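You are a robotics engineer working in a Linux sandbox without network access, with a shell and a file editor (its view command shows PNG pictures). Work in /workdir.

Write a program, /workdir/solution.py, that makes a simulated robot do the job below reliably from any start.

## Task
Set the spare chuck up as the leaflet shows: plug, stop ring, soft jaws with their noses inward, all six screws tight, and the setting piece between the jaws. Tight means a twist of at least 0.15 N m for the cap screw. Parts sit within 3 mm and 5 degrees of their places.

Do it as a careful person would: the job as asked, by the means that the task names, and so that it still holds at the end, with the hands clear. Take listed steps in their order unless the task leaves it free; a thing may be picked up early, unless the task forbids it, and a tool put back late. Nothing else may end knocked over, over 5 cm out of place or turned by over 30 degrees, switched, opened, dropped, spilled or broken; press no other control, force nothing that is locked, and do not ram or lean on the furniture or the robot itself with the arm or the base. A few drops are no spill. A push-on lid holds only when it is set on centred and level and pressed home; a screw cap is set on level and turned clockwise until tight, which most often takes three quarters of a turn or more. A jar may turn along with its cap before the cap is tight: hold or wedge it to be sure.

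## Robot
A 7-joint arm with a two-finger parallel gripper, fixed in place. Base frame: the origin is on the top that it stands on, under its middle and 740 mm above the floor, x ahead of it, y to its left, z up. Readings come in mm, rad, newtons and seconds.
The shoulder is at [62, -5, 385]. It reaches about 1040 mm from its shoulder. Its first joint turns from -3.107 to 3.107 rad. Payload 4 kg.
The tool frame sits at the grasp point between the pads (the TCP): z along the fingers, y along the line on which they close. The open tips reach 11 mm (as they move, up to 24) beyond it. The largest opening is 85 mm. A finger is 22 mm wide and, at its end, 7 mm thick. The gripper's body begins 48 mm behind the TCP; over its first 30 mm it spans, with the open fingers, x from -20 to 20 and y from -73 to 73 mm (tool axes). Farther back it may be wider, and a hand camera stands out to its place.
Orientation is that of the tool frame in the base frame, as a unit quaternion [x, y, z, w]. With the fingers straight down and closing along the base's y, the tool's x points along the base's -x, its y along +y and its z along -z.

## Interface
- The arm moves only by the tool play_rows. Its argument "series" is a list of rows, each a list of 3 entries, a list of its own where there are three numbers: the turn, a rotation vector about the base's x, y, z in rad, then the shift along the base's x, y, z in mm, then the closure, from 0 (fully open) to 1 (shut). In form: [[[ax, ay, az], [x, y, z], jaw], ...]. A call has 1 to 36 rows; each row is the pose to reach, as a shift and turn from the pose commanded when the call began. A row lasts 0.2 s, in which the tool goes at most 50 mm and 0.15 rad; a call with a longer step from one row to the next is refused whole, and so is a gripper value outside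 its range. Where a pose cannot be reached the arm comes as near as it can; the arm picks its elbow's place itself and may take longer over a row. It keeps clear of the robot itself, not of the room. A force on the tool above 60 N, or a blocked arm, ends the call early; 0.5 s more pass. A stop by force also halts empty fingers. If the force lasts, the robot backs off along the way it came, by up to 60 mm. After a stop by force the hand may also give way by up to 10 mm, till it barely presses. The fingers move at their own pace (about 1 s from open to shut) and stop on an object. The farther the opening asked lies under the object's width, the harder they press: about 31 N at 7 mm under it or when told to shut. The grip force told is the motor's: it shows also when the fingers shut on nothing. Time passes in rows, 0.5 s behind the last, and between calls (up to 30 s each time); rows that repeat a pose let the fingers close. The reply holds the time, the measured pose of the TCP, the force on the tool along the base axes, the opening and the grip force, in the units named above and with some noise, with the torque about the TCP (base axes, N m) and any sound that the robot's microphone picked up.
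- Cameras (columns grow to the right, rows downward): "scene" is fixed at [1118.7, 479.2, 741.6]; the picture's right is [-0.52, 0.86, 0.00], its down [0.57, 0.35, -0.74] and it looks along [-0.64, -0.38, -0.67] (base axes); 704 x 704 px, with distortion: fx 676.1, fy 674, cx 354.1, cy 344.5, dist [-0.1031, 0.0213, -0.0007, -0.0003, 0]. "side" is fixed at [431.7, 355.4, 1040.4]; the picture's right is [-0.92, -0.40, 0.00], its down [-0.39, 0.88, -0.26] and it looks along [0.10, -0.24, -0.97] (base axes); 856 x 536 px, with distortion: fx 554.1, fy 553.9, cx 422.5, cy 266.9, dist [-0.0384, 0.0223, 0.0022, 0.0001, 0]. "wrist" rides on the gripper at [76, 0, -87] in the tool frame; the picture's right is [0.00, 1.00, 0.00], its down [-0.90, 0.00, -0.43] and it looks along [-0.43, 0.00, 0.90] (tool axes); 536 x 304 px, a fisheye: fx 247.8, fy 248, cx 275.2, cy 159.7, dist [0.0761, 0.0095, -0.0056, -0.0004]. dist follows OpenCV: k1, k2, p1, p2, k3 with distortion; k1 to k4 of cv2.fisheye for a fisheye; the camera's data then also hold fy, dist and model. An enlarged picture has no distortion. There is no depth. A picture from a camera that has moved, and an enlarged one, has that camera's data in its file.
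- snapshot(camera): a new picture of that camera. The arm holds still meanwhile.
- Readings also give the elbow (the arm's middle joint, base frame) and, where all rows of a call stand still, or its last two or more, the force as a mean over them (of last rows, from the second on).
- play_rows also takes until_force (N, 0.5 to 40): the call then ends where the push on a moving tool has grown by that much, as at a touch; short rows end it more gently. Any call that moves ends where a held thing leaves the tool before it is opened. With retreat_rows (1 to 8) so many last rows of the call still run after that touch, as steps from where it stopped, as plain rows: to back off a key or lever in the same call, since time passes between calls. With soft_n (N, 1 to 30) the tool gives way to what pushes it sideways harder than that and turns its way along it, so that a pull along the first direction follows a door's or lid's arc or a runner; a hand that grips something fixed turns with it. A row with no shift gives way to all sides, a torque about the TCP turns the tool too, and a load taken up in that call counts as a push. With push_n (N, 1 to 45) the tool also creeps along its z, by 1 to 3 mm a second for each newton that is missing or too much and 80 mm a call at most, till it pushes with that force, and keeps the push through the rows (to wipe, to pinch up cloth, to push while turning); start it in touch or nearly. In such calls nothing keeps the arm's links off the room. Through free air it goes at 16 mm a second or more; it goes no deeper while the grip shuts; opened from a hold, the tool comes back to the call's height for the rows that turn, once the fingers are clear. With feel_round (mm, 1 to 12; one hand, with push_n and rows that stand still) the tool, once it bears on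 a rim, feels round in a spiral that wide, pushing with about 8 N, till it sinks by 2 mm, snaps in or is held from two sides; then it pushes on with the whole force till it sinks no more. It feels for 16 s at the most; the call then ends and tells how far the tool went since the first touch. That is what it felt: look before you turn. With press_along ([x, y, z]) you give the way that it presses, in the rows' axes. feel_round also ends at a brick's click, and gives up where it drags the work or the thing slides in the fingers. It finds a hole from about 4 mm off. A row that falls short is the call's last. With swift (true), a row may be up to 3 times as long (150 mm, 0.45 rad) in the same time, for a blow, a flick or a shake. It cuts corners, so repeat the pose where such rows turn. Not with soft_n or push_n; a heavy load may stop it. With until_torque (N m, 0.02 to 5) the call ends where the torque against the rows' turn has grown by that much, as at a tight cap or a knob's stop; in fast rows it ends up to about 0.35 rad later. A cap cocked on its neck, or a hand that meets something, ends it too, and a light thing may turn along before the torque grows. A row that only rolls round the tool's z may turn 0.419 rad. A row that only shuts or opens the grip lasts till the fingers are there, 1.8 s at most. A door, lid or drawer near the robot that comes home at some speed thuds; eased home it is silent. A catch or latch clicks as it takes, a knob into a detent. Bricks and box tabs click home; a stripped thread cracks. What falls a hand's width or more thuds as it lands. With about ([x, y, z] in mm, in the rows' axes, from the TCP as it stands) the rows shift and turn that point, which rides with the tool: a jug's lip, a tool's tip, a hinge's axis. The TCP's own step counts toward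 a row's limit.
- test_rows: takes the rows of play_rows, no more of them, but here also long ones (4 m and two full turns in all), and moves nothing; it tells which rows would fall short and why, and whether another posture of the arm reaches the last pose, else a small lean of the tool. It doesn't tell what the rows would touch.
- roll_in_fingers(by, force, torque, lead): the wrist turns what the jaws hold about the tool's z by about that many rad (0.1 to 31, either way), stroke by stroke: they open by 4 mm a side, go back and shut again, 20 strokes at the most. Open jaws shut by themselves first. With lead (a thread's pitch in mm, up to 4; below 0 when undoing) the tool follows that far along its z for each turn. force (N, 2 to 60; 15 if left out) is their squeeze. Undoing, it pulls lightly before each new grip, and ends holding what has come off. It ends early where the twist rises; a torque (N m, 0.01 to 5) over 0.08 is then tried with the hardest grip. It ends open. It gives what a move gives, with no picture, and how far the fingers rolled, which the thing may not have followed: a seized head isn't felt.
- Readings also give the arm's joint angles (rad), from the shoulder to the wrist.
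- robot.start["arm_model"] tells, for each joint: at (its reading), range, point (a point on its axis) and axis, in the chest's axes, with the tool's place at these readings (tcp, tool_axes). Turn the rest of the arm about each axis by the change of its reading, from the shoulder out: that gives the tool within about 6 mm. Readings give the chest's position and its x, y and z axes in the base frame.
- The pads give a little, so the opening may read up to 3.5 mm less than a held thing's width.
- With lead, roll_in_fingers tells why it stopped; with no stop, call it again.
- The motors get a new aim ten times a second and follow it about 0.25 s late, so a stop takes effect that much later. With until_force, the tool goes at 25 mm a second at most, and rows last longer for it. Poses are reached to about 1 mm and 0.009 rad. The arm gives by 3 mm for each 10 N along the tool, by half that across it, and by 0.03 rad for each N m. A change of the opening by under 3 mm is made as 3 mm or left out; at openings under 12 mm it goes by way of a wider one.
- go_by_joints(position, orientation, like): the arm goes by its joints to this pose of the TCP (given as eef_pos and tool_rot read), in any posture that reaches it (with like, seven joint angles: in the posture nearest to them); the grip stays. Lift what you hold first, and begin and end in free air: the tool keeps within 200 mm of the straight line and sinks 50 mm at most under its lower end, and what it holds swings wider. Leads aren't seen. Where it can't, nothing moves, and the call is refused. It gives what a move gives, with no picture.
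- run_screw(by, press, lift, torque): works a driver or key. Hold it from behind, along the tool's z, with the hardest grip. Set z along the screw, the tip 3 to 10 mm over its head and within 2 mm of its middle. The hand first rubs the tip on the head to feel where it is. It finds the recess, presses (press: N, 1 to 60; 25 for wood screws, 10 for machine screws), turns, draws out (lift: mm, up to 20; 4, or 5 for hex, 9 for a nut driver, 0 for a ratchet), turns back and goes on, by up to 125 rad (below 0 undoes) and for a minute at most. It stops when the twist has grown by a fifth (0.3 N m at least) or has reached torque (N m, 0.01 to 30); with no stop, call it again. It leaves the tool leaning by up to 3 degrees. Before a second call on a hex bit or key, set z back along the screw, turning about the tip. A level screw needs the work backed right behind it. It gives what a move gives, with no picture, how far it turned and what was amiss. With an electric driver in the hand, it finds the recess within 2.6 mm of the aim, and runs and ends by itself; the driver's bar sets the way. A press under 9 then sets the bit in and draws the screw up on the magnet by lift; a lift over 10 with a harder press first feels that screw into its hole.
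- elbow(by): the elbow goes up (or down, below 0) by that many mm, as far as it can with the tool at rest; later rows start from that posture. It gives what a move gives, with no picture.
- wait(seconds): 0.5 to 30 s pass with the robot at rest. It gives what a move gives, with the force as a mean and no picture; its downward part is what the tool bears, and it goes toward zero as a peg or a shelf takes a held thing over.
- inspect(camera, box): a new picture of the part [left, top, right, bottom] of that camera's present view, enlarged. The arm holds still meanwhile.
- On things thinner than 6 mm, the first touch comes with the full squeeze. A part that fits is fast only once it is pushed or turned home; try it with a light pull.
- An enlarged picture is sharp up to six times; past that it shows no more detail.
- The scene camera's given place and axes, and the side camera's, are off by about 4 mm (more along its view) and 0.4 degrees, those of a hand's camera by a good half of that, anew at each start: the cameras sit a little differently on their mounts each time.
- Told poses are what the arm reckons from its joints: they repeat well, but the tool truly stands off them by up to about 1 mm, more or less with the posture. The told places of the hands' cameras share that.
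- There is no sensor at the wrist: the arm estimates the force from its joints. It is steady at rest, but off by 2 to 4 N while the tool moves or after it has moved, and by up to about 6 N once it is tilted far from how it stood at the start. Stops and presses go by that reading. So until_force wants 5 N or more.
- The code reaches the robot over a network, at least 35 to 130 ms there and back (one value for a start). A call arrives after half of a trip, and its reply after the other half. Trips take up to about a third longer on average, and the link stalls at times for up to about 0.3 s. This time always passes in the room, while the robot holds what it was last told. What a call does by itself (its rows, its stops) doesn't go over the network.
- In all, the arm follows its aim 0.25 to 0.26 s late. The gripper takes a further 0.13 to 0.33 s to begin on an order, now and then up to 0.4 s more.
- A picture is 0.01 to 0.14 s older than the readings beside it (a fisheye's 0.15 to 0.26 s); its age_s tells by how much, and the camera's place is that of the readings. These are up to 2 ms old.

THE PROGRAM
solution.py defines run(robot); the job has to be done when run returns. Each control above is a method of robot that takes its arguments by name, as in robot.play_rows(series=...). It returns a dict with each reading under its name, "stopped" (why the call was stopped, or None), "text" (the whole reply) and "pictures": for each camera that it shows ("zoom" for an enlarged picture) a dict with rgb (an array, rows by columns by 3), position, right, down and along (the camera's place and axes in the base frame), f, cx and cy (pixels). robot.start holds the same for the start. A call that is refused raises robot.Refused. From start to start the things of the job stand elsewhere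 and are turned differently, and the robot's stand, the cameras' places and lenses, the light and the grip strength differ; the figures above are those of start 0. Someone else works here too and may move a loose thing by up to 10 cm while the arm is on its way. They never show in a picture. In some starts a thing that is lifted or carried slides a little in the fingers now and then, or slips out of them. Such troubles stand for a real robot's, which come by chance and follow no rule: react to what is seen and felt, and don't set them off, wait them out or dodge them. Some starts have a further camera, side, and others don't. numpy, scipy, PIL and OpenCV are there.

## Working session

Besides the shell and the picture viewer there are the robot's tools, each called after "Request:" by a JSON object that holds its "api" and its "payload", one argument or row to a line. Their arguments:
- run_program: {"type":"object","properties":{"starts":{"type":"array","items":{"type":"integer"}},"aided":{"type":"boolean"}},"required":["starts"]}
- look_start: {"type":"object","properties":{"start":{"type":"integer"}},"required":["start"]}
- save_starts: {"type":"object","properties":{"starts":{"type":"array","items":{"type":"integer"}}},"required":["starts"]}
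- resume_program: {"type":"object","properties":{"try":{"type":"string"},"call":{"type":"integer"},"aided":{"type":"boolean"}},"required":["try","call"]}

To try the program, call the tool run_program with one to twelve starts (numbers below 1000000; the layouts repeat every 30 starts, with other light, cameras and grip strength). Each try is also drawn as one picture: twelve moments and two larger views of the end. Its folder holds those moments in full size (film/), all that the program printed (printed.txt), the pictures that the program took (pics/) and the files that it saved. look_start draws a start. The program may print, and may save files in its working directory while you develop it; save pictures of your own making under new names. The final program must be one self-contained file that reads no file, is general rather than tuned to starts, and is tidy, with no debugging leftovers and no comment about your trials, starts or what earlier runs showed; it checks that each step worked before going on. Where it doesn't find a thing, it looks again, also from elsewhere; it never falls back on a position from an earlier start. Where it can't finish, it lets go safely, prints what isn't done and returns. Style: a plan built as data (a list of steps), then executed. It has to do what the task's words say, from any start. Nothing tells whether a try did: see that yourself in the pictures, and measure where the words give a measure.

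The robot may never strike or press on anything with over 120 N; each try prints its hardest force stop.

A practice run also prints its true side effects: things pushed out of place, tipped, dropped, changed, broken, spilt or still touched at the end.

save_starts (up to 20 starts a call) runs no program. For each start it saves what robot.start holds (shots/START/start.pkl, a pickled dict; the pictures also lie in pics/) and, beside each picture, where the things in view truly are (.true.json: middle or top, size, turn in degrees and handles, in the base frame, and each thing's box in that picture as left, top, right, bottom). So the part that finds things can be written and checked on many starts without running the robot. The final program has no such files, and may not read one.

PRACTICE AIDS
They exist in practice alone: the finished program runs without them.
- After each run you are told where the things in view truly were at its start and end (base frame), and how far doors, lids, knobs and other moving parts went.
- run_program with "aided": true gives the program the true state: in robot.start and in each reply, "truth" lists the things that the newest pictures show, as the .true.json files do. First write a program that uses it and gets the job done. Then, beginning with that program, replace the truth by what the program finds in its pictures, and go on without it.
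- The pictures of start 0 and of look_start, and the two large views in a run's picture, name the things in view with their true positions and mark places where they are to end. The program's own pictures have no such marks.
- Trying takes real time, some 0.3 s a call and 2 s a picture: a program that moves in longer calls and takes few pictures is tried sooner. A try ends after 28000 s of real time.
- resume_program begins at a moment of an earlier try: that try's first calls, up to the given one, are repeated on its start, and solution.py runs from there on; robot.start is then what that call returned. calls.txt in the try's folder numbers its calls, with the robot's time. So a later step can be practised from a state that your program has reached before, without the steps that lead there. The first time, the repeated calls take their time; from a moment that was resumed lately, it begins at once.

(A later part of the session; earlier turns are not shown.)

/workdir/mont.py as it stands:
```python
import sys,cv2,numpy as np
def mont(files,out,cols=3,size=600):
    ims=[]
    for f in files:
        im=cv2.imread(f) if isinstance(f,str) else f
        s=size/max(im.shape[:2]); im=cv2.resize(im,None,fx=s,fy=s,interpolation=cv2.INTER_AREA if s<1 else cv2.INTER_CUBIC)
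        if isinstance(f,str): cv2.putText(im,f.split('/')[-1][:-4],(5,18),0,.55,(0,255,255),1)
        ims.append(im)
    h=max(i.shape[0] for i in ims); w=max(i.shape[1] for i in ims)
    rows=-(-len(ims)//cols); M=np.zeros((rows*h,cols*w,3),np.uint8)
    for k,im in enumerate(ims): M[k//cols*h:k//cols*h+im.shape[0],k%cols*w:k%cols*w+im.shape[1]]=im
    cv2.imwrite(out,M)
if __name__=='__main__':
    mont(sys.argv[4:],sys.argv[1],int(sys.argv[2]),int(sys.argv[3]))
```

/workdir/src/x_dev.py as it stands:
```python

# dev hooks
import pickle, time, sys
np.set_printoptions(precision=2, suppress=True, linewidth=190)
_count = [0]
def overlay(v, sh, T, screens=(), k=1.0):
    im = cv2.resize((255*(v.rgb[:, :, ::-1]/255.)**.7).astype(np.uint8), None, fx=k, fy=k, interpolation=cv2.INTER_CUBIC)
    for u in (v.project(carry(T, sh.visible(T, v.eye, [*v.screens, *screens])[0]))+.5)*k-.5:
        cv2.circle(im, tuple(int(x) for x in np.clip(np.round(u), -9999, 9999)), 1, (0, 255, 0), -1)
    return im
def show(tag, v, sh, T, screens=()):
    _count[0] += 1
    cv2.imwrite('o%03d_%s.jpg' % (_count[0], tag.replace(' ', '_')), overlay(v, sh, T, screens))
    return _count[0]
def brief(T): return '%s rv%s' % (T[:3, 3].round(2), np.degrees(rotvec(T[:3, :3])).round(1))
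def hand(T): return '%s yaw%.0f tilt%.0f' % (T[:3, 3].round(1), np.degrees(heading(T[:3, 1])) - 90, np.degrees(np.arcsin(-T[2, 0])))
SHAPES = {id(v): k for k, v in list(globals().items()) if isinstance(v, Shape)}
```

View /workdir/start0/pics/000_scene.png

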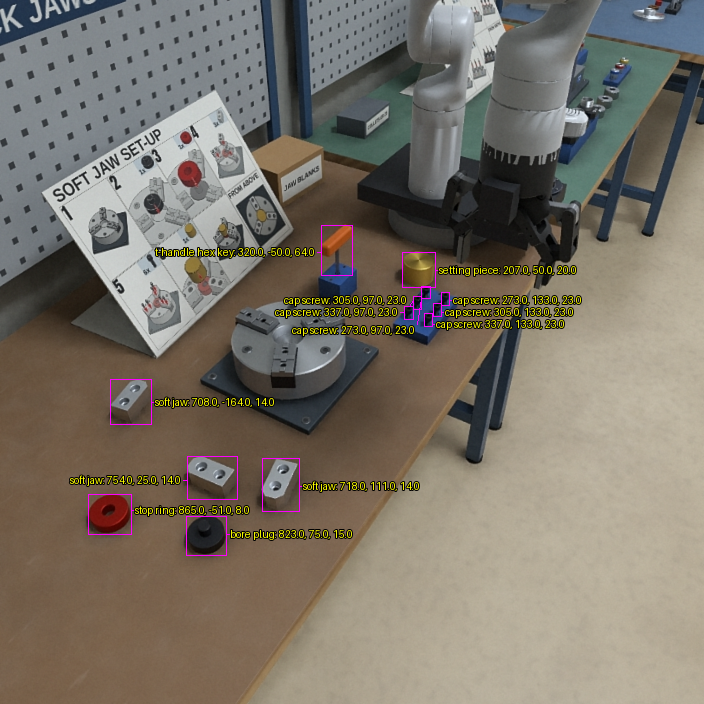

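```bash
cd /workdir && sed -n 14,75p runs/015_start1/printed.txt | cut -c1-210; ls runs/015_start1 | head -30; cat lib.py
```

```text
  o004 survey PLATE q0.79 at [519.06  -9.88  -0.  ] rv[ 0.  -0.   0.5] d[-1.06  0.19 -0.  ] dr[ 0.  -0.   0.5]
  scan 3.3s ['key [324. -49.] 0.80', 'key [304. -50.] 0.42', 'stop ring [ 785. -104.] 0.53', 'soft jaw [718. 103.] 0.81', 'soft jaw [677.  12.] 0.66', 'soft jaw [ 703. -113.] 0.62', 'plug [873.  68.] 0.77']
== put the plug in the bore  (call 12, t 23, wall 30)
    #13 t33.7 go_b [852.   77.1  85.2] yaw-24 tilt24 e[ 0.6 -0.2 -0.1] F[1.7, -0.4, 0.3] Mz0.08 w85.2 q3,7[-0.   2.4]  
    #14 t35.5 play1 [851.9  76.8  85.2] yaw-24 tilt24 e[ 0.5 -0.5 -0.1] F[1.6, -0.6, 0.2] Mz0.10 w30.0 q3,7[-0.   2.4]  
  o005 examine PLUG q0.83 at [873.98  65.57   0.  ] rv[-0.   0.  34.7] d[ 1.32 -2.44  0.  ] dr[-0.   0.  -1.7]
     colour 1.00
    #16 t37.1 play3 [851.   70.5  86. ] yaw-10 tilt24 e[-0.2  0.8  0.7] F[1.3, -0.7, 1.6] Mz0.16 w30.0 q3,7[-0.1  2.6]  
    #17 t39.7 play10 [869.6  66.3  44.9] yaw-10 tilt24 e[ 0.4 -0.1  0.7] F[1.8, 0.7, 0.6] Mz0.10 w30.0 q3,7[-0.1  2.6]  
    #18 t41.1 play1 [869.1  66.5  44. ] yaw-10 tilt24 e[-0.1  0.1 -0.2] F[2.4, 0.7, 0.1] Mz0.09 w15.9 q3,7[-0.1  2.6]  
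    #19 t42.5 play3 [869.3  65.9  74.5] yaw-10 tilt24 e[ 0.1 -0.5  0.3] F[1.6, -0.2, -1.2] Mz0.01 w15.9 q3,7[-0.1  2.6]  
    #20 t44.1 play4 [823.   75.6 179.4] yaw-10 tilt24 e[-0.2  0.8  0.2] F[2.7, -1.2, -3.1] Mz0.23 w15.9 q3,7[-0.1  2.6]  
    #21 t52.3 go_b [549.2  -9.6 179.9] yaw-180 tilt24 e[ 0.4 -0.1  0.6] F[1.3, 0.6, -2.4] Mz-0.22 w15.9 q3,7[0. 0.]  
    #22 t53.5 play3 [525.6  -9.4 125.9] yaw-180 tilt24 e[ 0.4  0.1 -0.3] F[0.7, -1.1, -2.7] Mz-0.05 w15.9 q3,7[0. 0.]  
  o006 check_hold PLUG q0.77 at [520.31  -9.5   82.05] rv[  -0.8    0.1 -134.6] d[-0.31  0.04 -0.27] dr[-0.2 -0.5  0.1]
    #24 t55.9 play8 [524.1  -9.5 111.4] yaw-180 tilt23 e[-1.   0.1 16. ] F[2.0, -1.1, -0.9] Mz-0.17 w15.9 q3,7[0. 0.] stopped in row 7: the force on the tool changed by as much as was asked; the commanded pose 
    #25 t56.7 play1 [525.4  -9.4 121. ] yaw-180 tilt23 e[0.3 0.2 0.1] F[2.2, 1.4, -2.0] Mz-0.04 w15.9 q3,7[0. 0.]  
    #26 t58.4 play7 [526.6  -9.2 111.4] yaw-180 tilt24 e[ 0.3  0.4 16. ] F[1.7, -1.4, -2.3] Mz-0.15 w15.9 q3,7[0. 0.] stopped in row 6: the force on the tool changed by as much as was asked; the commanded pose 
    #27 t59.2 play1 [526.3 -10.1 121.8] yaw-180 tilt24 e[-0.  -0.5  0.9] F[1.7, -0.5, -3.5] Mz-0.17 w15.9 q3,7[0. 0.]  
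    #28 t61.1 play7 [523.3 -10.  110.2] yaw-180 tilt24 e[-0.6 -0.4 14.8] F[1.4, -0.6, -2.6] Mz-0.22 w15.9 q3,7[0. 0.] stopped in row 6: the force on the tool changed by as much as was asked; the commanded pose 
    #29 t61.9 play1 [523.5  -9.5 120.8] yaw-180 tilt24 e[-0.4  0.1 -0.1] F[1.4, -0.6, -1.9] Mz-0.14 w15.9 q3,7[0. 0.]  
    #30 t63.8 play7 [524.4  -9.8 110.8] yaw-180 tilt24 e[-0.7  0.8 15.4] F[2.1, -0.6, -2.8] Mz-0.13 w15.6 q3,7[0. 0.] stopped in row 6: the force on the tool changed by as much as was asked; the commanded pose 
    #31 t64.6 play1 [525.4 -10.3 120.7] yaw-180 tilt24 e[ 0.3  0.3 -0.2] F[1.3, 0.1, -1.7] Mz-0.16 w15.6 q3,7[0. 0.]  
    #32 t66.4 play7 [524.8  -9.5 110.6] yaw-180 tilt24 e[-0.3 -0.9 15.2] F[0.6, -1.2, -0.6] Mz-0.08 w15.6 q3,7[0. 0.] stopped in row 6: the force on the tool changed by as much as was asked; the commanded pose 
    #33 t67.3 play1 [525.2  -8.7 120.3] yaw-180 tilt24 e[ 0.1 -0.1 -0.6] F[1.0, -0.4, -1.5] Mz-0.26 w15.6 q3,7[0. 0.]  
    #34 t69.0 play7 [527.   -9.5 111.5] yaw-180 tilt24 e[-0.5  0.1 16.1] F[0.5, -0.8, -1.1] Mz-0.11 w15.6 q3,7[0. 0.] stopped in row 6: the force on the tool changed by as much as was asked; the commanded pose 
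    #35 t69.8 play1 [527.1  -9.1 120.9] yaw-180 tilt24 e[-0.4  0.5 -0. ] F[-0.1, -0.7, -1.6] Mz-0.19 w15.6 q3,7[0. 0.]  
    #36 t71.8 play7 [522.3  -9.8 109.6] yaw-180 tilt24 e[-0.4 -0.2 14.2] F[1.1, -1.3, -3.5] Mz-0.13 w15.6 q3,7[0. 0.] stopped in row 7: the force on the tool changed by as much as was asked; the commanded pose 
    #37 t72.6 play1 [522.3  -9.7 120.3] yaw-180 tilt24 e[-0.4 -0.1 -0.6] F[0.7, -0.4, -3.5] Mz-0.13 w15.6 q3,7[0. 0.]  
Trying to put the plug in the bore: the plug does not go into its place.
== put the plug in the bore  (call 37, t 73, wall 79)
    #38 t73.5 play1 [532.3  -9.3 144.3] yaw-180 tilt24 e[-0.4  0.4  0.4] F[2.7, -1.1, -2.6] Mz-0.22 w15.6 q3,7[0. 0.]  
    #39 t74.3 go_b [532.3  -9.3 144.1] yaw-180 tilt24 e[-0.7  0.4  0.2] F[2.5, -1.1, -2.4] Mz-0.20 w15.6 q3,7[0. 0.]  
    #40 t75.3 play2 [525.3  -9.7 125.9] yaw-180 tilt24 e[ 0.2 -0.1 -0. ] F[1.4, -0.3, -2.8] Mz-0.06 w15.6 q3,7[0. 0.]  
  o007 check_hold PLUG q0.75 at [523.64  -9.45  82.86] rv[  12.    -4.7 -134.3] d[ 0.36 -0.03 -0.82] dr[-0.1 10.4  0. ]
    #42 t77.6 play8 [528.7  -9.5 109.9] yaw-180 tilt34 e[-0.8  0.2 16.3] F[0.3, -1.5, -0.3] Mz-0.21 w15.6 q3,7[0. 0.] stopped in row 7: the force on the tool changed by as much as was asked; the commanded pose 
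    #43 t78.5 play1 [529.5  -9.3 118.5] yaw-180 tilt34 e[-0.   0.4 -0.6] F[3.0, -0.2, -1.9] Mz-0.25 w15.6 q3,7[0. 0.]  
    #44 t80.2 play7 [530.2  -9.7 111.4] yaw-180 tilt34 e[-0.5 -0.  17.8] F[2.1, -1.4, -1.9] Mz-0.28 w15.6 q3,7[0. 0.] stopped in row 5: the force on the tool changed by as much as was asked; the commanded pose 
    #45 t81.0 play1 [530.3  -9.5 118.5] yaw-180 tilt34 e[-0.4  0.2 -0.6] F[0.4, 0.5, -3.2] Mz-0.20 w15.6 q3,7[0. 0.]  
    #46 t82.8 play7 [528.1  -9.5 109.4] yaw-180 tilt34 e[-0.2  0.2 15.8] F[1.6, -0.6, -2.1] Mz-0.14 w15.6 q3,7[0. 0.] stopped in row 6: the force on the tool changed by as much as was asked; the commanded pose 
    #47 t83.6 play1 [528.   -9.5 118.9] yaw-180 tilt34 e[-0.3  0.2 -0.2] F[0.2, -0.2, -2.6] Mz-0.17 w15.6 q3,7[0. 0.]  
    #48 t85.3 play7 [528.8 -10.  110.1] yaw-180 tilt34 e[-0.7  0.7 16.5] F[1.6, 1.2, -0.6] Mz-0.18 w15.6 q3,7[0. 0.] stopped in row 6: the force on the tool changed by as much as was asked; the commanded pose n
    #49 t86.1 play1 [529.2 -10.5 118.3] yaw-180 tilt34 e[-0.3  0.2 -0.8] F[1.6, -1.4, -2.2] Mz-0.30 w15.6 q3,7[0. 0.]  
    #50 t87.9 play7 [529.1  -9.5 110. ] yaw-180 tilt34 e[-0.4 -0.8 16.4] F[-1.6, -1.5, -1.2] Mz-0.18 w15.6 q3,7[0. 0.] stopped in row 6: the force on the tool changed by as much as was asked; the commanded pose
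    #51 t88.7 play1 [529.3  -8.3 119.1] yaw-180 tilt34 e[-0.2  0.4  0. ] F[2.3, -0.1, -2.2] Mz-0.25 w15.6 q3,7[0. 0.]  
    #52 t90.3 play7 [531.7  -9.6 111.5] yaw-180 tilt34 e[-0.2  0.1 17.9] F[1.4, 0.8, -2.2] Mz-0.06 w15.6 q3,7[0. 0.] stopped in row 5: the force on the tool changed by as much as was asked; the commanded pose n
    #53 t91.1 play1 [532.2  -9.6 119.2] yaw-180 tilt34 e[0.3 0.1 0.1] F[0.8, 0.2, -1.9] Mz-0.18 w15.6 q3,7[0. 0.]  
    #54 t93.1 play7 [528.3  -9.6  96.1] yaw-180 tilt34 e[1.2 0.1 2.5] F[2.2, 0.0, 4.7] Mz-0.12 w15.6 q3,7[0. 0.]  
    #55 t94.8 play1 [528.2  -9.7  96.1] yaw-180 tilt34 e[ 1.1 -0.   2.5] F[0.5, -0.5, 0.9] Mz-0.11 w23.2 q3,7[0. 0.]  
    #56 t96.0 play3 [527.5 -10.  138.5] yaw-180 tilt34 e[ 0.4 -0.3 -0.1] F[2.0, -1.7, 0.5] Mz-0.26 w23.2 q3,7[0. 0.]  
  o008 fit_part PLUG q0.76 at [520.77  -9.57  54.77] rv[   0.4    0.  -134.9] d[ 0.36 -0.07  0.77] dr[ 0.1 -0.3 -0.1]
== put the stop ring on the plug  (call 57, t 96, wall 114)
    #58 t98.3 go_b [ 773.4 -101.7  124.9] yaw-193 tilt-6 e[-0.  -0.7 -0.2] F[2.0, 0.2, 0.6] Mz-0.07 w23.2 q3,7[ 0.  -0.1]  
    #59 t99.5 play3 [ 778.9 -102.1   71.1] yaw-193 tilt-6 e[-0.   0.1 -0.5] F[1.2, -0.9, 0.0] Mz0.08 w64.3 q3,7[ 0.  -0.1]  
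  o009 examine RING q0.96 at [ 784.03 -105.61    0.  ] rv[-0.  -0.   3.4] d[-1.1  -2.02  0.  ] dr[-0.  -0.   1.1]
     colour 0.94
    #61 t102.6 play10 [ 781.9 -105.4   26.1] yaw-192 tilt-6 e[-0.5 -0.1 -0.8] F[2.2, 0.0, 0.0] Mz0.10 w64.3 q3,7[ 0.  -0.1]  
    #62 t104.5 play1 [ 781.9 -105.3   26.7] yaw-192 tilt-6 e[-0.5 -0.  -0.2] F[2.3, 0.1, -0.2] Mz0.11 w50.0 q3,7[ 0.  -0.1]  
    #63 t105.5 play2 [ 782.4 -105.4   56.2] yaw-192 tilt-6 e[-0.  -0.1 -0.7] F[2.0, -1.1, -1.4] Mz0.00 w50.0 q3,7[ 0.  -0.1]  
    #64 t106.9 play3 [ 774.9 -103.6  127.1] yaw-192 tilt-6 e[-0.3  0.2  0.2] F[1.0, 0.5, 0.0] Mz-0.08 w50.0 q3,7[ 0.  -0.1]  
    #65 t110.8 go_b [518.2  -8.3 127.5] yaw-209 tilt-6 e[-0.4  0.2  0.6] F[2.3, -1.0, -0.5] Mz0.04 w50.0 q3,7[ 0.  -0.6]  
    #66 t111.8 play2 [518.7  -8.6 122.9] yaw-210 tilt-6 e[-0.2  0.1  0. ] F[1.5, 0.1, 0.2] Mz-0.01 w50.0 q3,7[ 0.  -0.6]  
calls.txt
film
film.png
fits.pkl
o001_survey_CHUCK.jpg
o002_survey_CHUCK.jpg
o003_survey_CHUCK.jpg
o004_survey_PLATE.jpg
o005_examine_PLUG.jpg
o006_check_hold_PLUG.jpg
o007_check_hold_PLUG.jpg
o008_fit_part_PLUG.jpg
o009_examine_RING.jpg
o010_check_hold_RING.jpg
o011_fit_part_RING.jpg
o012_examine_JAW.jpg
o013_check_hold_JAW.jpg
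o014_fit_part_JAW.jpg
o015_examine_JAW.jpg
o016_check_hold_JAW.jpg
o017_fit_part_JAW.jpg
o018_examine_JAW.jpg
o019_check_hold_JAW.jpg
o020_fit_part_JAW.jpg
o021_examine_SCREW.jpg
o022_check_hold_SCREW.jpg
o023_fit_part_SCREW.jpg
o024_examine_SCREW.jpg
o025_check_hold_SCREW.jpg
o026_fit_part_SCREW.jpg
import pickle,glob,json,sys
sys.path.insert(0,"/workdir")
exec(''.join(open(f).read() for f in sorted(glob.glob('/workdir/src/[a-w]_*.py'))+['/workdir/src/x_dev.py']))
from mont import mont
STARTS=list(range(18))+[48]+list(range(19,30))
def load(s):
    st=pickle.load(open(f'/workdir/shots/{s}/start.pkl','rb')); T={}
    for f in glob.glob(f'/workdir/shots/{s}/pics/*.true.json'):
        for t in json.load(open(f))['things']: T[(t['name'],tuple(t['centre']))]=t
    return st,list(T.values())
```

```bash
cd /workdir && ls shots | tr '\n' ' '; ls shots/0 shots/0/pics; cat shots/0/pics/*scene.true.json | head -c 2500
```

```text
0 1 10 11 12 13 14 15 16 17 19 2 20 21 22 23 24 25 26 27 28 29 3 4 48 5 6 7 8 9 shots/0:
pics
start.pkl

shots/0/pics:
000_scene.json
000_scene.png
000_scene.true.json
000_side.json
000_side.png
000_side.true.json
000_wrist.json
000_wrist.png
000_wrist.true.json
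{"time_s": 0.0, "things": [{"name": "bore plug", "centre": [823.0, 75.0, 15.0], "size": [46.0, 46.0, 30.0], "yaw": 31.0, "tilt": 0, "foot_top_z": [0.0, 30.0], "box": [186, 516, 226, 555]}, {"name": "stop ring", "centre": [865.0, -51.0, 8.0], "size": [50.0, 50.0, 16.0], "yaw": -35.0, "tilt": 0, "foot_top_z": [0.0, 16.0], "box": [88, 494, 131, 534]}, {"name": "setting piece", "centre": [207.0, 50.0, 20.0], "size": [55.0, 55.0, 40.0], "yaw": -21.0, "tilt": 0, "foot_top_z": [0.0, 40.0], "box": [402, 252, 435, 287]}, {"name": "soft jaw", "centre": [718.0, 111.0, 14.0], "size": [60.0, 30.0, 28.0], "yaw": -165.0, "tilt": 0, "foot_top_z": [0.0, 28.0], "box": [262, 458, 299, 511]}, {"name": "soft jaw", "centre": [754.0, 25.0, 14.0], "size": [60.0, 30.0, 28.0], "yaw": 96.0, "tilt": 0, "foot_top_z": [0.0, 28.0], "box": [187, 456, 237, 499]}, {"name": "soft jaw", "centre": [708.0, -164.0, 14.0], "size": [60.0, 30.0, 28.0], "yaw": 11.0, "tilt": 0, "foot_top_z": [0.0, 28.0], "box": [110, 379, 151, 424]}, {"name": "cap screw", "centre": [337.0, 133.0, 23.0], "size": [13.0, 13.0, 33.0], "yaw": 0.0, "tilt": 0, "foot_top_z": [6.0, 39.0], "box": [424, 313, 432, 326]}, {"name": "cap screw", "centre": [305.0, 133.0, 23.0], "size": [13.0, 13.0, 33.0], "yaw": 0.0, "tilt": 0, "foot_top_z": [6.0, 39.0], "box": [433, 303, 441, 316]}, {"name": "cap screw", "centre": [273.0, 133.0, 23.0], "size": [13.0, 13.0, 33.0], "yaw": 0.0, "tilt": 0, "foot_top_z": [6.0, 39.0], "box": [441, 292, 449, 305]}, {"name": "cap screw", "centre": [337.0, 97.0, 23.0], "size": [13.0, 13.0, 33.0], "yaw": 0.0, "tilt": 0, "foot_top_z": [6.0, 39.0], "box": [404, 306, 413, 319]}, {"name": "cap screw", "centre": [305.0, 97.0, 23.0], "size": [13.0, 13.0, 33.0], "yaw": 0.0, "tilt": 0, "foot_top_z": [6.0, 39.0], "box": [413, 296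, 421, 309]}, {"name": "cap screw", "centre": [273.0, 97.0, 23.0], "size": [13.0, 13.0, 33.0], "yaw": 0.0, "tilt": 0, "foot_top_z": [6.0, 39.0], "box": [421, 286, 430, 298]}, {"name": "t-handle hex key", "centre": [320.0, -50.0, 64.0], "size": [76.0, 18.0, 116.0], "yaw": 180.0, "tilt": 0, "foot_top_z": [6.0, 122.0], "box": [321, 225, 352, 275]}]}
```

```bash
cd /workdir && sed -n 195,252p runs/015_start2/printed.txt | cut -c1-230; ls runs/015_start2/pics | head; grep -h "check_hold" runs/014_start0/printed.txt runs/015_start*/printed.txt | cut -c1-150
```

```text
== take the key  (call 169, t 275, wall 324)
    #170 t278.0 go_b [298.7 157.3 169.6] yaw-134 tilt-0 e[-0.2  0.1  0.3] F[-0.3, -0.5, 0.4] Mz0.00 w19.9 q3,7[-0.   0.2]  
    #171 t279.2 play1 [298.7 157.3 169.6] yaw-134 tilt-0 e[-0.2  0.1  0.3] F[0.1, -0.1, -0.2] Mz-0.17 w31.9 q3,7[-0.   0.2]  
  o038 examine KEY q0.52 at [297.91 155.86   6.  ] rv[ 0.  -0.  44.6] d[-1.08 -1.37 -0.  ] dr[ 0.  -0.  -1.4]
     colour 1.00
    #173 t282.2 play10 [297.8 156.1 124.6] yaw-135 tilt0 e[-0.1  0.2  0.3] F[0.6, -0.7, -1.4] Mz0.16 w31.9 q3,7[-0.   0.2]  
    #174 t283.6 play1 [297.7 156.  124.5] yaw-135 tilt0 e[-0.2  0.1  0.2] F[0.5, -0.7, -1.4] Mz0.16 w18.1 q3,7[-0.   0.2]  
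    #175 t285.1 play4 [297.1 155.8 172.9] yaw-135 tilt-0 e[-0.8 -0.1  0.6] F[0.0, 0.5, -1.6] Mz0.01 w18.1 q3,7[-0.   0.2]  
    #176 t285.9 play1 [297.8 155.5 178.2] yaw-135 tilt0 e[-0.1 -0.4 -0.1] F[0.9, -0.1, -1.9] Mz-0.11 w18.1 q3,7[-0.   0.2]  
    #177 t289.7 go_b [410.5 325.4 253.5] yaw-185 tilt0 e[-0.1  0.1  0.2] F[0.5, -0.9, -1.6] Mz0.10 w18.1 q3,7[ 0.  -0.8]  
    #178 t290.8 wait [410.5 325.2 253.6] yaw-185 tilt0 e[-0.1 -0.1  0.3] F[0.5, -0.8, -1.6] Mz0.11 w18.1 q3,7[ 0.  -0.8]  
  o039 sight_key KEY q0.77 at [410.31 324.94 133.3 ] rv[-0.1  0.3 -4.7] d[0.24 0.02 1.99] dr[-0.  -0.2 -0.3]
    #180 t301.0 go_b [411.  325.4 253.5] yaw-5 tilt-0 e[0.4 0.1 0.2] F[-0.3, -0.3, -1.8] Mz-0.11 w18.1 q3,7[0.  2.3]  
    #181 t302.1 wait [410.9 325.3 253.2] yaw-5 tilt-0 e[ 0.3  0.  -0.1] F[-0.4, -0.3, -1.8] Mz-0.11 w18.1 q3,7[0.  2.3]  
  o040 sight_key KEY q0.79 at [410.92 325.51 132.93] rv[  0.9  -0.2 174.8] d[-0.7  -0.03  1.97] dr[-0.   0.4 -0.1]
== tighten screw 1  (call 182, t 302, wall 348)
    #183 t310.1 go_b [422.6 369.7 249.1] yaw-134 tilt0 e[-0.3 -0.3 -0.6] F[-1.2, -0.1, -2.2] Mz0.14 w18.1 q3,7[-0.  0.]  
    #184 t311.1 play2 [423.  369.9 234.6] yaw-134 tilt0 e[ 0.1 -0.1 -0.1] F[-0.8, -0.8, -0.8] Mz-0.02 w18.1 q3,7[-0.  0.]  
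    #185 t312.8 play4 [423.3 369.9 229.1] yaw-134 tilt0 e[ 0.4 -0.1  4.8] F[0.5, -0.3, -0.4] Mz-0.02 w18.1 q3,7[-0.  0.] stopped in row 4: the force on the tool changed by as much as was asked; the commanded pose now lies on the r
  tap head [422.64 369.69 111.37] yaw 46 depth 2.6
    #186 t313.7 play1 [422.9 369.5 234.3] yaw-134 tilt0 e[-0.  -0.5 -0.4] F[0.1, -0.4, -2.0] Mz-0.13 w18.1 q3,7[-0.  0.]  
    #187 t314.9 play3 [422.7 369.7 234.1] yaw-124 tilt0 e[-0.2 -0.3 -0.6] F[-0.9, 0.3, -2.9] Mz-0.08 w18.1 q3,7[-0.1  0.1]  
    #188 t316.5 play4 [423.4 369.9 228.8] yaw-124 tilt0 e[ 0.5 -0.1  4.5] F[0.6, -1.2, -1.2] Mz0.25 w18.1 q3,7[-0.1  0.1] stopped in row 4: the force on the tool changed by as much as was asked; the commanded pose now lies on the 
  tap head [422.64 369.69 111.37] yaw 56 depth 2.9
    #189 t320.9 play19 [422.8 369.5 228.4] yaw86 tilt0 e[0.2 0.2 0.1] F[-0.2, 0.0, -2.7] Mz0.09 w18.1 q3,7[ 0.6 -2.1]  
    #190 t326.4 play15 [422.6 369.2 237.1] yaw25 tilt0 e[-0.  -0.1  0.4] F[-0.2, -0.8, -3.5] Mz0.05 w18.1 q3,7[-1.2  2.1]  
    #191 t327.6 play3 [422.4 369.8 235.6] yaw31 tilt0 e[ 0.1  0.3 -0.2] F[0.5, -1.2, -1.2] Mz0.09 w18.1 q3,7[-1.2  2.2]  
    #192 t329.1 play4 [422.6 369.3 225.1] yaw31 tilt0 e[ 0.3 -0.2 -0.3] F[0.8, 0.1, -2.0] Mz0.12 w18.1 q3,7[-1.2  2.2]  
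  tap head [422.64 369.69 112.52] yaw 212 depth 7.7
    #193 t336.9 play36 [422.9 369.4 224.3] yaw-262 tilt0 e[0.2 0.1 0.2] F[-0.3, 1.1, -0.7] Mz0.12 w18.1 q3,7[-0.  -2.2]  
    #194 t342.5 play15 [423.  368.8 232.2] yaw37 tilt0 e[ 0.3 -0.5 -0.3] F[1.3, 0.7, -2.1] Mz0.24 w18.1 q3,7[-1.3  2.2]  
    #195 t343.8 play3 [422.7 368.9 231.3] yaw44 tilt-0 e[ 0.3 -0.5 -0.4] F[-1.0, 0.4, -1.1] Mz0.03 w18.1 q3,7[-1.4  2.3]  
    #196 t345.6 play4 [422.3 369.7 224. ] yaw44 tilt-0 e[-0.1  0.3  2.7] F[-0.8, -1.0, 0.2] Mz0.10 w18.1 q3,7[-1.3  2.3] stopped in row 4: the force on the tool changed by as much as was asked; the commanded pose now lies on the r
  tap head [422.64 369.69 108.42] yaw 224 depth 4.7
    #197 t353.5 play36 [422.6 369.3 223.5] yaw-250 tilt0 e[-0.2 -0.   0.5] F[0.4, -0.9, -1.5] Mz0.02 w18.1 q3,7[-0.2 -2.1]  
    #198 t359.3 play15 [423.2 369.5 231.6] yaw49 tilt0 e[0.4 0.2 0.2] F[-0.7, 0.3, -1.4] Mz0.05 w18.1 q3,7[-1.4  2.4]  
    #199 t360.5 play3 [422.5 369.5 230.7] yaw55 tilt-0 e[ 0.1  0.1 -0.2] F[-0.8, -0.9, 0.3] Mz0.12 w18.1 q3,7[-1.5  2.5]  
    #200 t361.9 play4 [422.6 369.3 223.2] yaw55 tilt0 e[ 0.2 -0.1  2.7] F[-1.3, -1.7, 4.5] Mz0.18 w18.1 q3,7[-1.4  2.5]  
  tap head [422.64 369.69 107.62] yaw 236 depth 4.7
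    #201 t369.8 play36 [422.6 369.5 222.3] yaw-238 tilt0 e[-0.2  0.1  0.1] F[-0.8, -1.5, -2.9] Mz0.12 w18.1 q3,7[-0.4 -2. ]  
    #202 t375.6 play15 [423.  369.3 230.8] yaw61 tilt0 e[ 0.2 -0.1  0.2] F[-0.5, -1.6, -1.1] Mz0.11 w18.1 q3,7[-1.5  2.6]  
    #203 t376.8 play3 [423.1 369.1 229.6] yaw68 tilt0 e[ 0.6 -0.2 -0.1] F[0.3, -1.5, -1.0] Mz0.24 w18.1 q3,7[-1.6  2.7]  
    #204 t378.2 play4 [422.8 369.7 222.2] yaw68 tilt0 e[0.3 0.4 2.9] F[-1.8, -1.0, 3.0] Mz0.15 w18.1 q3,7[-1.5  2.7]  
  tap head [422.64 369.69 106.42] yaw 248 depth 4.5
    #205 t386.1 play36 [422.7 369.3 221.1] yaw-226 tilt0 e[-0.2 -0.1 -0.1] F[1.2, -0.2, -2.1] Mz0.22 w18.1 q3,7[-0.6 -2. ]  
    #206 t392.0 play15 [422.8 369.7 229.3] yaw73 tilt0 e[-0.1  0.3 -0.3] F[-0.5, 1.0, -2.0] Mz0.20 w18.1 q3,7[-1.6  2.7]  
    #207 t393.2 play3 [423.1 369.6 228.2] yaw80 tilt-0 e[ 0.5  0.3 -0.3] F[-0.3, 0.7, -1.4] Mz0.06 w18.1 q3,7[-1.6  2.8]  
    #208 t395.1 play4 [422.7 369.3 220.9] yaw80 tilt0 e[ 0.1 -0.   2.8] F[-0.5, 1.1, -0.5] Mz0.26 w18.1 q3,7[-1.6  2.8] stopped in row 4: the force on the tool changed by as much as was asked; the commanded pose now lies on the ro
  tap head [422.64 369.69 105.22] yaw 260 depth 4.6
    #209 t403.0 play36 [422.5 370.  220.1] yaw-214 tilt-0 e[-0.5  0.5  0.2] F[-1.1, -0.7, -1.6] Mz-0.02 w18.1 q3,7[-0.8 -1.9]  
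    #210 t409.0 play15 [423.3 369.1 228.8] yaw86 tilt-0 e[ 0.3 -0.4  0.5] F[-1.4, 0.0, -1.4] Mz0.00 w18.1 q3,7[-1.7  2.9]  
    #211 t410.3 play3 [422.3 369.2 228.1] yaw-269 tilt0 e[-0.3 -0.1  0.6] F[-0.3, 0.5, -0.5] Mz0.19 w18.1 q3,7[-1.7  3. ]  
    #212 t411.7 play4 [422.7 369.6 220.1] yaw-269 tilt0 e[0.1 0.3 3. ] F[-0.7, 0.1, 3.7] Mz0.13 w18.1 q3,7[-1.7  3. ]  
  tap head [422.64 369.69 104.22] yaw 272 depth 4.4
    #213 t415.8 play36 [422.5 369.8 219.7] yaw-39 tilt0 e[-0.5  0.3  0.6] F[-0.3, 0.3, -1.5] Mz0.08 w18.1 q3,7[-1.4  0.8] stopped in row 18: the torque grew by the amount asked; the commanded pose is now the measured one 
    #214 t417.0 play3 [422.5 369.4 245. ] yaw-39 tilt0 e[ 0.  -0.4  0.3] F[0.7, -0.6, -1.8] Mz-0.10 w18.1 q3,7[-1.5  0.9]  
== tighten screw 2  (call 214, t 417, wall 448)
    #215 t418.1 play2 [422.5 370.  300.9] yaw-39 tilt0 e[0.1 0.2 0.6] F[-0.5, -0.1, -0.7] Mz0.01 w18.1 q3,7[-1.5  0.9]  
000_scene.json
000_scene.png
000_side.json
000_side.png
000_wrist.json
000_wrist.png
004_zoom.json
004_zoom.png
008_zoom.json
008_zoom.png
  o007 check_hold PLUG q0.83 at [519.57 -10.38  84.27] rv[ 0.3  0.4 -0.2] d[ 0.24  0.18 -0.5 ] dr[0.2 0.1 0.1]
  o010 check_hold RING q0.83 at [520.04 -10.27  97.76] rv[  0.1  -0.1 -30. ] d[ 0.01  0.19 -0.19] dr[0.  0.3 0. ]
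  o013 check_hold JAW q0.83 at [570.7   18.97  96.13] rv[-0.1  0.6 29.7] d[-0.17  0.27 -0.6 ] dr[-0.   0.6  0.1]
  o016 check_hold JAW q0.91 at [469.4   19.19  96.63] rv[  0.7   0.7 149.8] d[ 0.35  0.23 -1.  ] dr[ 0.5  0.2 -0. ]
  o019 check_hold JAW q0.82 at [519.73 -68.73  97.24] rv[ -0.1   0.4 -90.4] d[-0.01  0.25 -1.61] dr[0.1 0.5 0.1]
  o023 check_hold SCREW q0.76 at [557.92  12.35 122.67] rv[ -1.   5. -30.] d[-0.2   0.14 -1.93] dr[ 0.1 -4.6 -0. ]
  o026 check_hold SCREW q0.66 at [584.33  25.84 122.54] rv[-0.7  0.8 -0.5] d[ 0.23  0.44 -2.17] dr[-0.7 -0.7  0. ]
  o029 check_hold SCREW q0.66 at [479.73  12.59 122.72] rv[ 0.5  1.  -0.5] d[ 0.12  0.11 -1.95] dr[ 0.4 -0.8 -0. ]
  o032 check_hold SCREW q0.70 at [456.04  26.73 122.84] rv[ 0.3  1.3 -0.5] d[ 0.47  0.06 -2.56] dr[ 0.3 -0.9 -0. ]
  o035 check_hold SCREW q0.64 at [520.27 -56.58 122.54] rv[ 0.7  1.3 -0.3] d[ 0.47 -0.01 -1.77] dr[ 0.8 -1.  -0. ]
  o038 check_hold SCREW q0.67 at [519.56 -84.49 122.95] rv[  0.4   1.  -15. ] d[ 0.35  0.2  -2.18] dr[ 0.4 -0.9 -0. ]
  o006 check_hold PLUG q0.77 at [520.31  -9.5   82.05] rv[  -0.8    0.1 -134.6] d[-0.31  0.04 -0.27] dr[-0.2 -0.5  0.1]
  o007 check_hold PLUG q0.75 at [523.64  -9.45  82.86] rv[  12.    -4.7 -134.3] d[ 0.36 -0.03 -0.82] dr[-0.1 10.4  0. ]
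  o010 check_hold RING q0.88 at [520.55  -9.55  96.36] rv[ -0.1  -0.  -14.8] d[ 0.53 -0.07 -0.28] dr[-0.2  0.4 -0. ]
  o013 check_hold JAW q0.90 at [569.71  19.45  92.84] rv[ 0.  -0.2 30. ] d[-0.51 -0.03  0.8 ] dr[0.1 0.2 0.1]
  o016 check_hold JAW q0.93 at [469.81  19.34  89.76] rv[  0.1   0.4 150.3] d[-0.41 -0.03  4.27] dr[-0.1  0.2 -0. ]
  o019 check_hold JAW q0.90 at [520.83 -67.55  93.15] rv[ -0.4  -0.3 -89.8] d[-0.08 -0.04  0.78] dr[-0.1  0.4  0.2]
  o022 check_hold SCREW q0.75 at [559.85  13.85 121.05] rv[ -0.3   1.8 -14.7] d[ 0.83 -0.06 -1.68] dr[ 0.1 -1.6 -0. ]
  o025 check_hold SCREW q0.66 at [584.09  27.55 120.58] rv[0.1 1.5 0.5] d[ 0.24 -0.09 -1.91] dr[ 0.1 -1.4  0. ]
  o028 check_hold SCREW q0.77 at [479.77  13.21 121.11] rv[-0.1  1.8  0.5] d[ 0.36  0.12 -2.23] dr[-0.2 -1.5 -0. ]
  o031 check_hold SCREW q0.66 at [456.43  27.61 120.5 ] rv[0.1 1.1 0.4] d[ 0.62 -0.08 -1.53] dr[-0.  -1.1  0. ]
  o034 check_hold SCREW q0.66 at [521.15 -55.19 120.74] rv[-0.   1.5  0.3] d[ 0.72 -0.15 -1.37] dr[ 0.2 -1.2  0. ]
  o037 check_hold SCREW q0.68 at [521.1  -83.2  120.94] rv[  0.6   1.2 -14.7] d[ 0.53 -0.18 -1.36] dr[ 0.4 -1.   0. ]
  o006 check_hold PLUG q0.80 at [410.53 325.82  82.99] rv[  0.3  -0.1 164.6] d[-0.19 -0.   -0.28] dr[ 0.1 -0.1 -0. ]
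  o009 check_hold RING q0.89 at [410.85 325.26  96.03] rv[ -0.1  -0.8 -15.3] d[-0.38  0.03 -0.27] dr[-0.1  0.6 -0. ]
  o012 check_hold JAW q0.94 at [425.5  380.61  92.91] rv[ 0.1 -0.3 74.7] d[-0.69  0.06  1.02] dr[0.1 0.2 0.2]
  o015 check_hold JAW q0.95 at [355.06 310.56  94.86] rv[   1.1    0.2 -165.6] d[ 0.58  0.08 -0.62] dr[0.1 0.7 0.3]
  o018 check_hold JAW q0.87 at [450.43 284.3   92.73] rv[  0.1  -0.2 -45.2] d[-0.87  0.06  1.11] dr[0.2 0.4 0. ]
  o021 check_hold SCREW q0.77 at [422.86 369.89 120.89] rv[-0.9  0.8 29.8] d[ 0.53  0.3  -1.71] dr[-0.2 -1.3 -0. ]
  o024 check_hold SCREW q0.72 at [429.99 396.73 120.57] rv[ 0.   0.7 44.9] d[ 0.05 -0.14 -1.3 ] dr[ 0.4 -0.9  0. ]
  o027 check_hold SCREW q0.74 at [366.29 313.7  120.62] rv[-0.3  1.1 44.8] d[ 0.53 -0.14 -1.25] dr[ 0.3 -1.1  0. ]
  o030 check_hold SCREW q0.72 at [339.22 305.82 120.63] rv[-0.7  0.8 44.7] d[ 0.51  0.06 -1.45] dr[-0.1 -0.9  0. ]
  o033 check_hold SCREW q0.67 at [442.53 291.97 120.27] rv[-0.3  0.5 44.7] d[ 0.12 -0.03 -1.1 ] dr[ 0.1 -0.8  0. ]
  o036 check_hold SCREW q0.71 at [462.54 273.38 120.99] rv[-0.4  0.9 29.8] d[ 0.29 -0.   -1.62] dr[ 0.1 -1.1  0. ]
  o041 check_hold KEY q0.65 at [292.56 150.5   50.24] rv[-1.6  3.3 44.9] d[-3.68 -0.01  1.9 ] dr[-0.1 -3.6 -0.1]
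  o043 check_hold PIECE q0.94 at [411.   325.22 119.08] rv[ 0.2 -0.1 44.7] d[ 0.2   0.03 -0.09] dr[ 0.1  0.4 -0. ]
```

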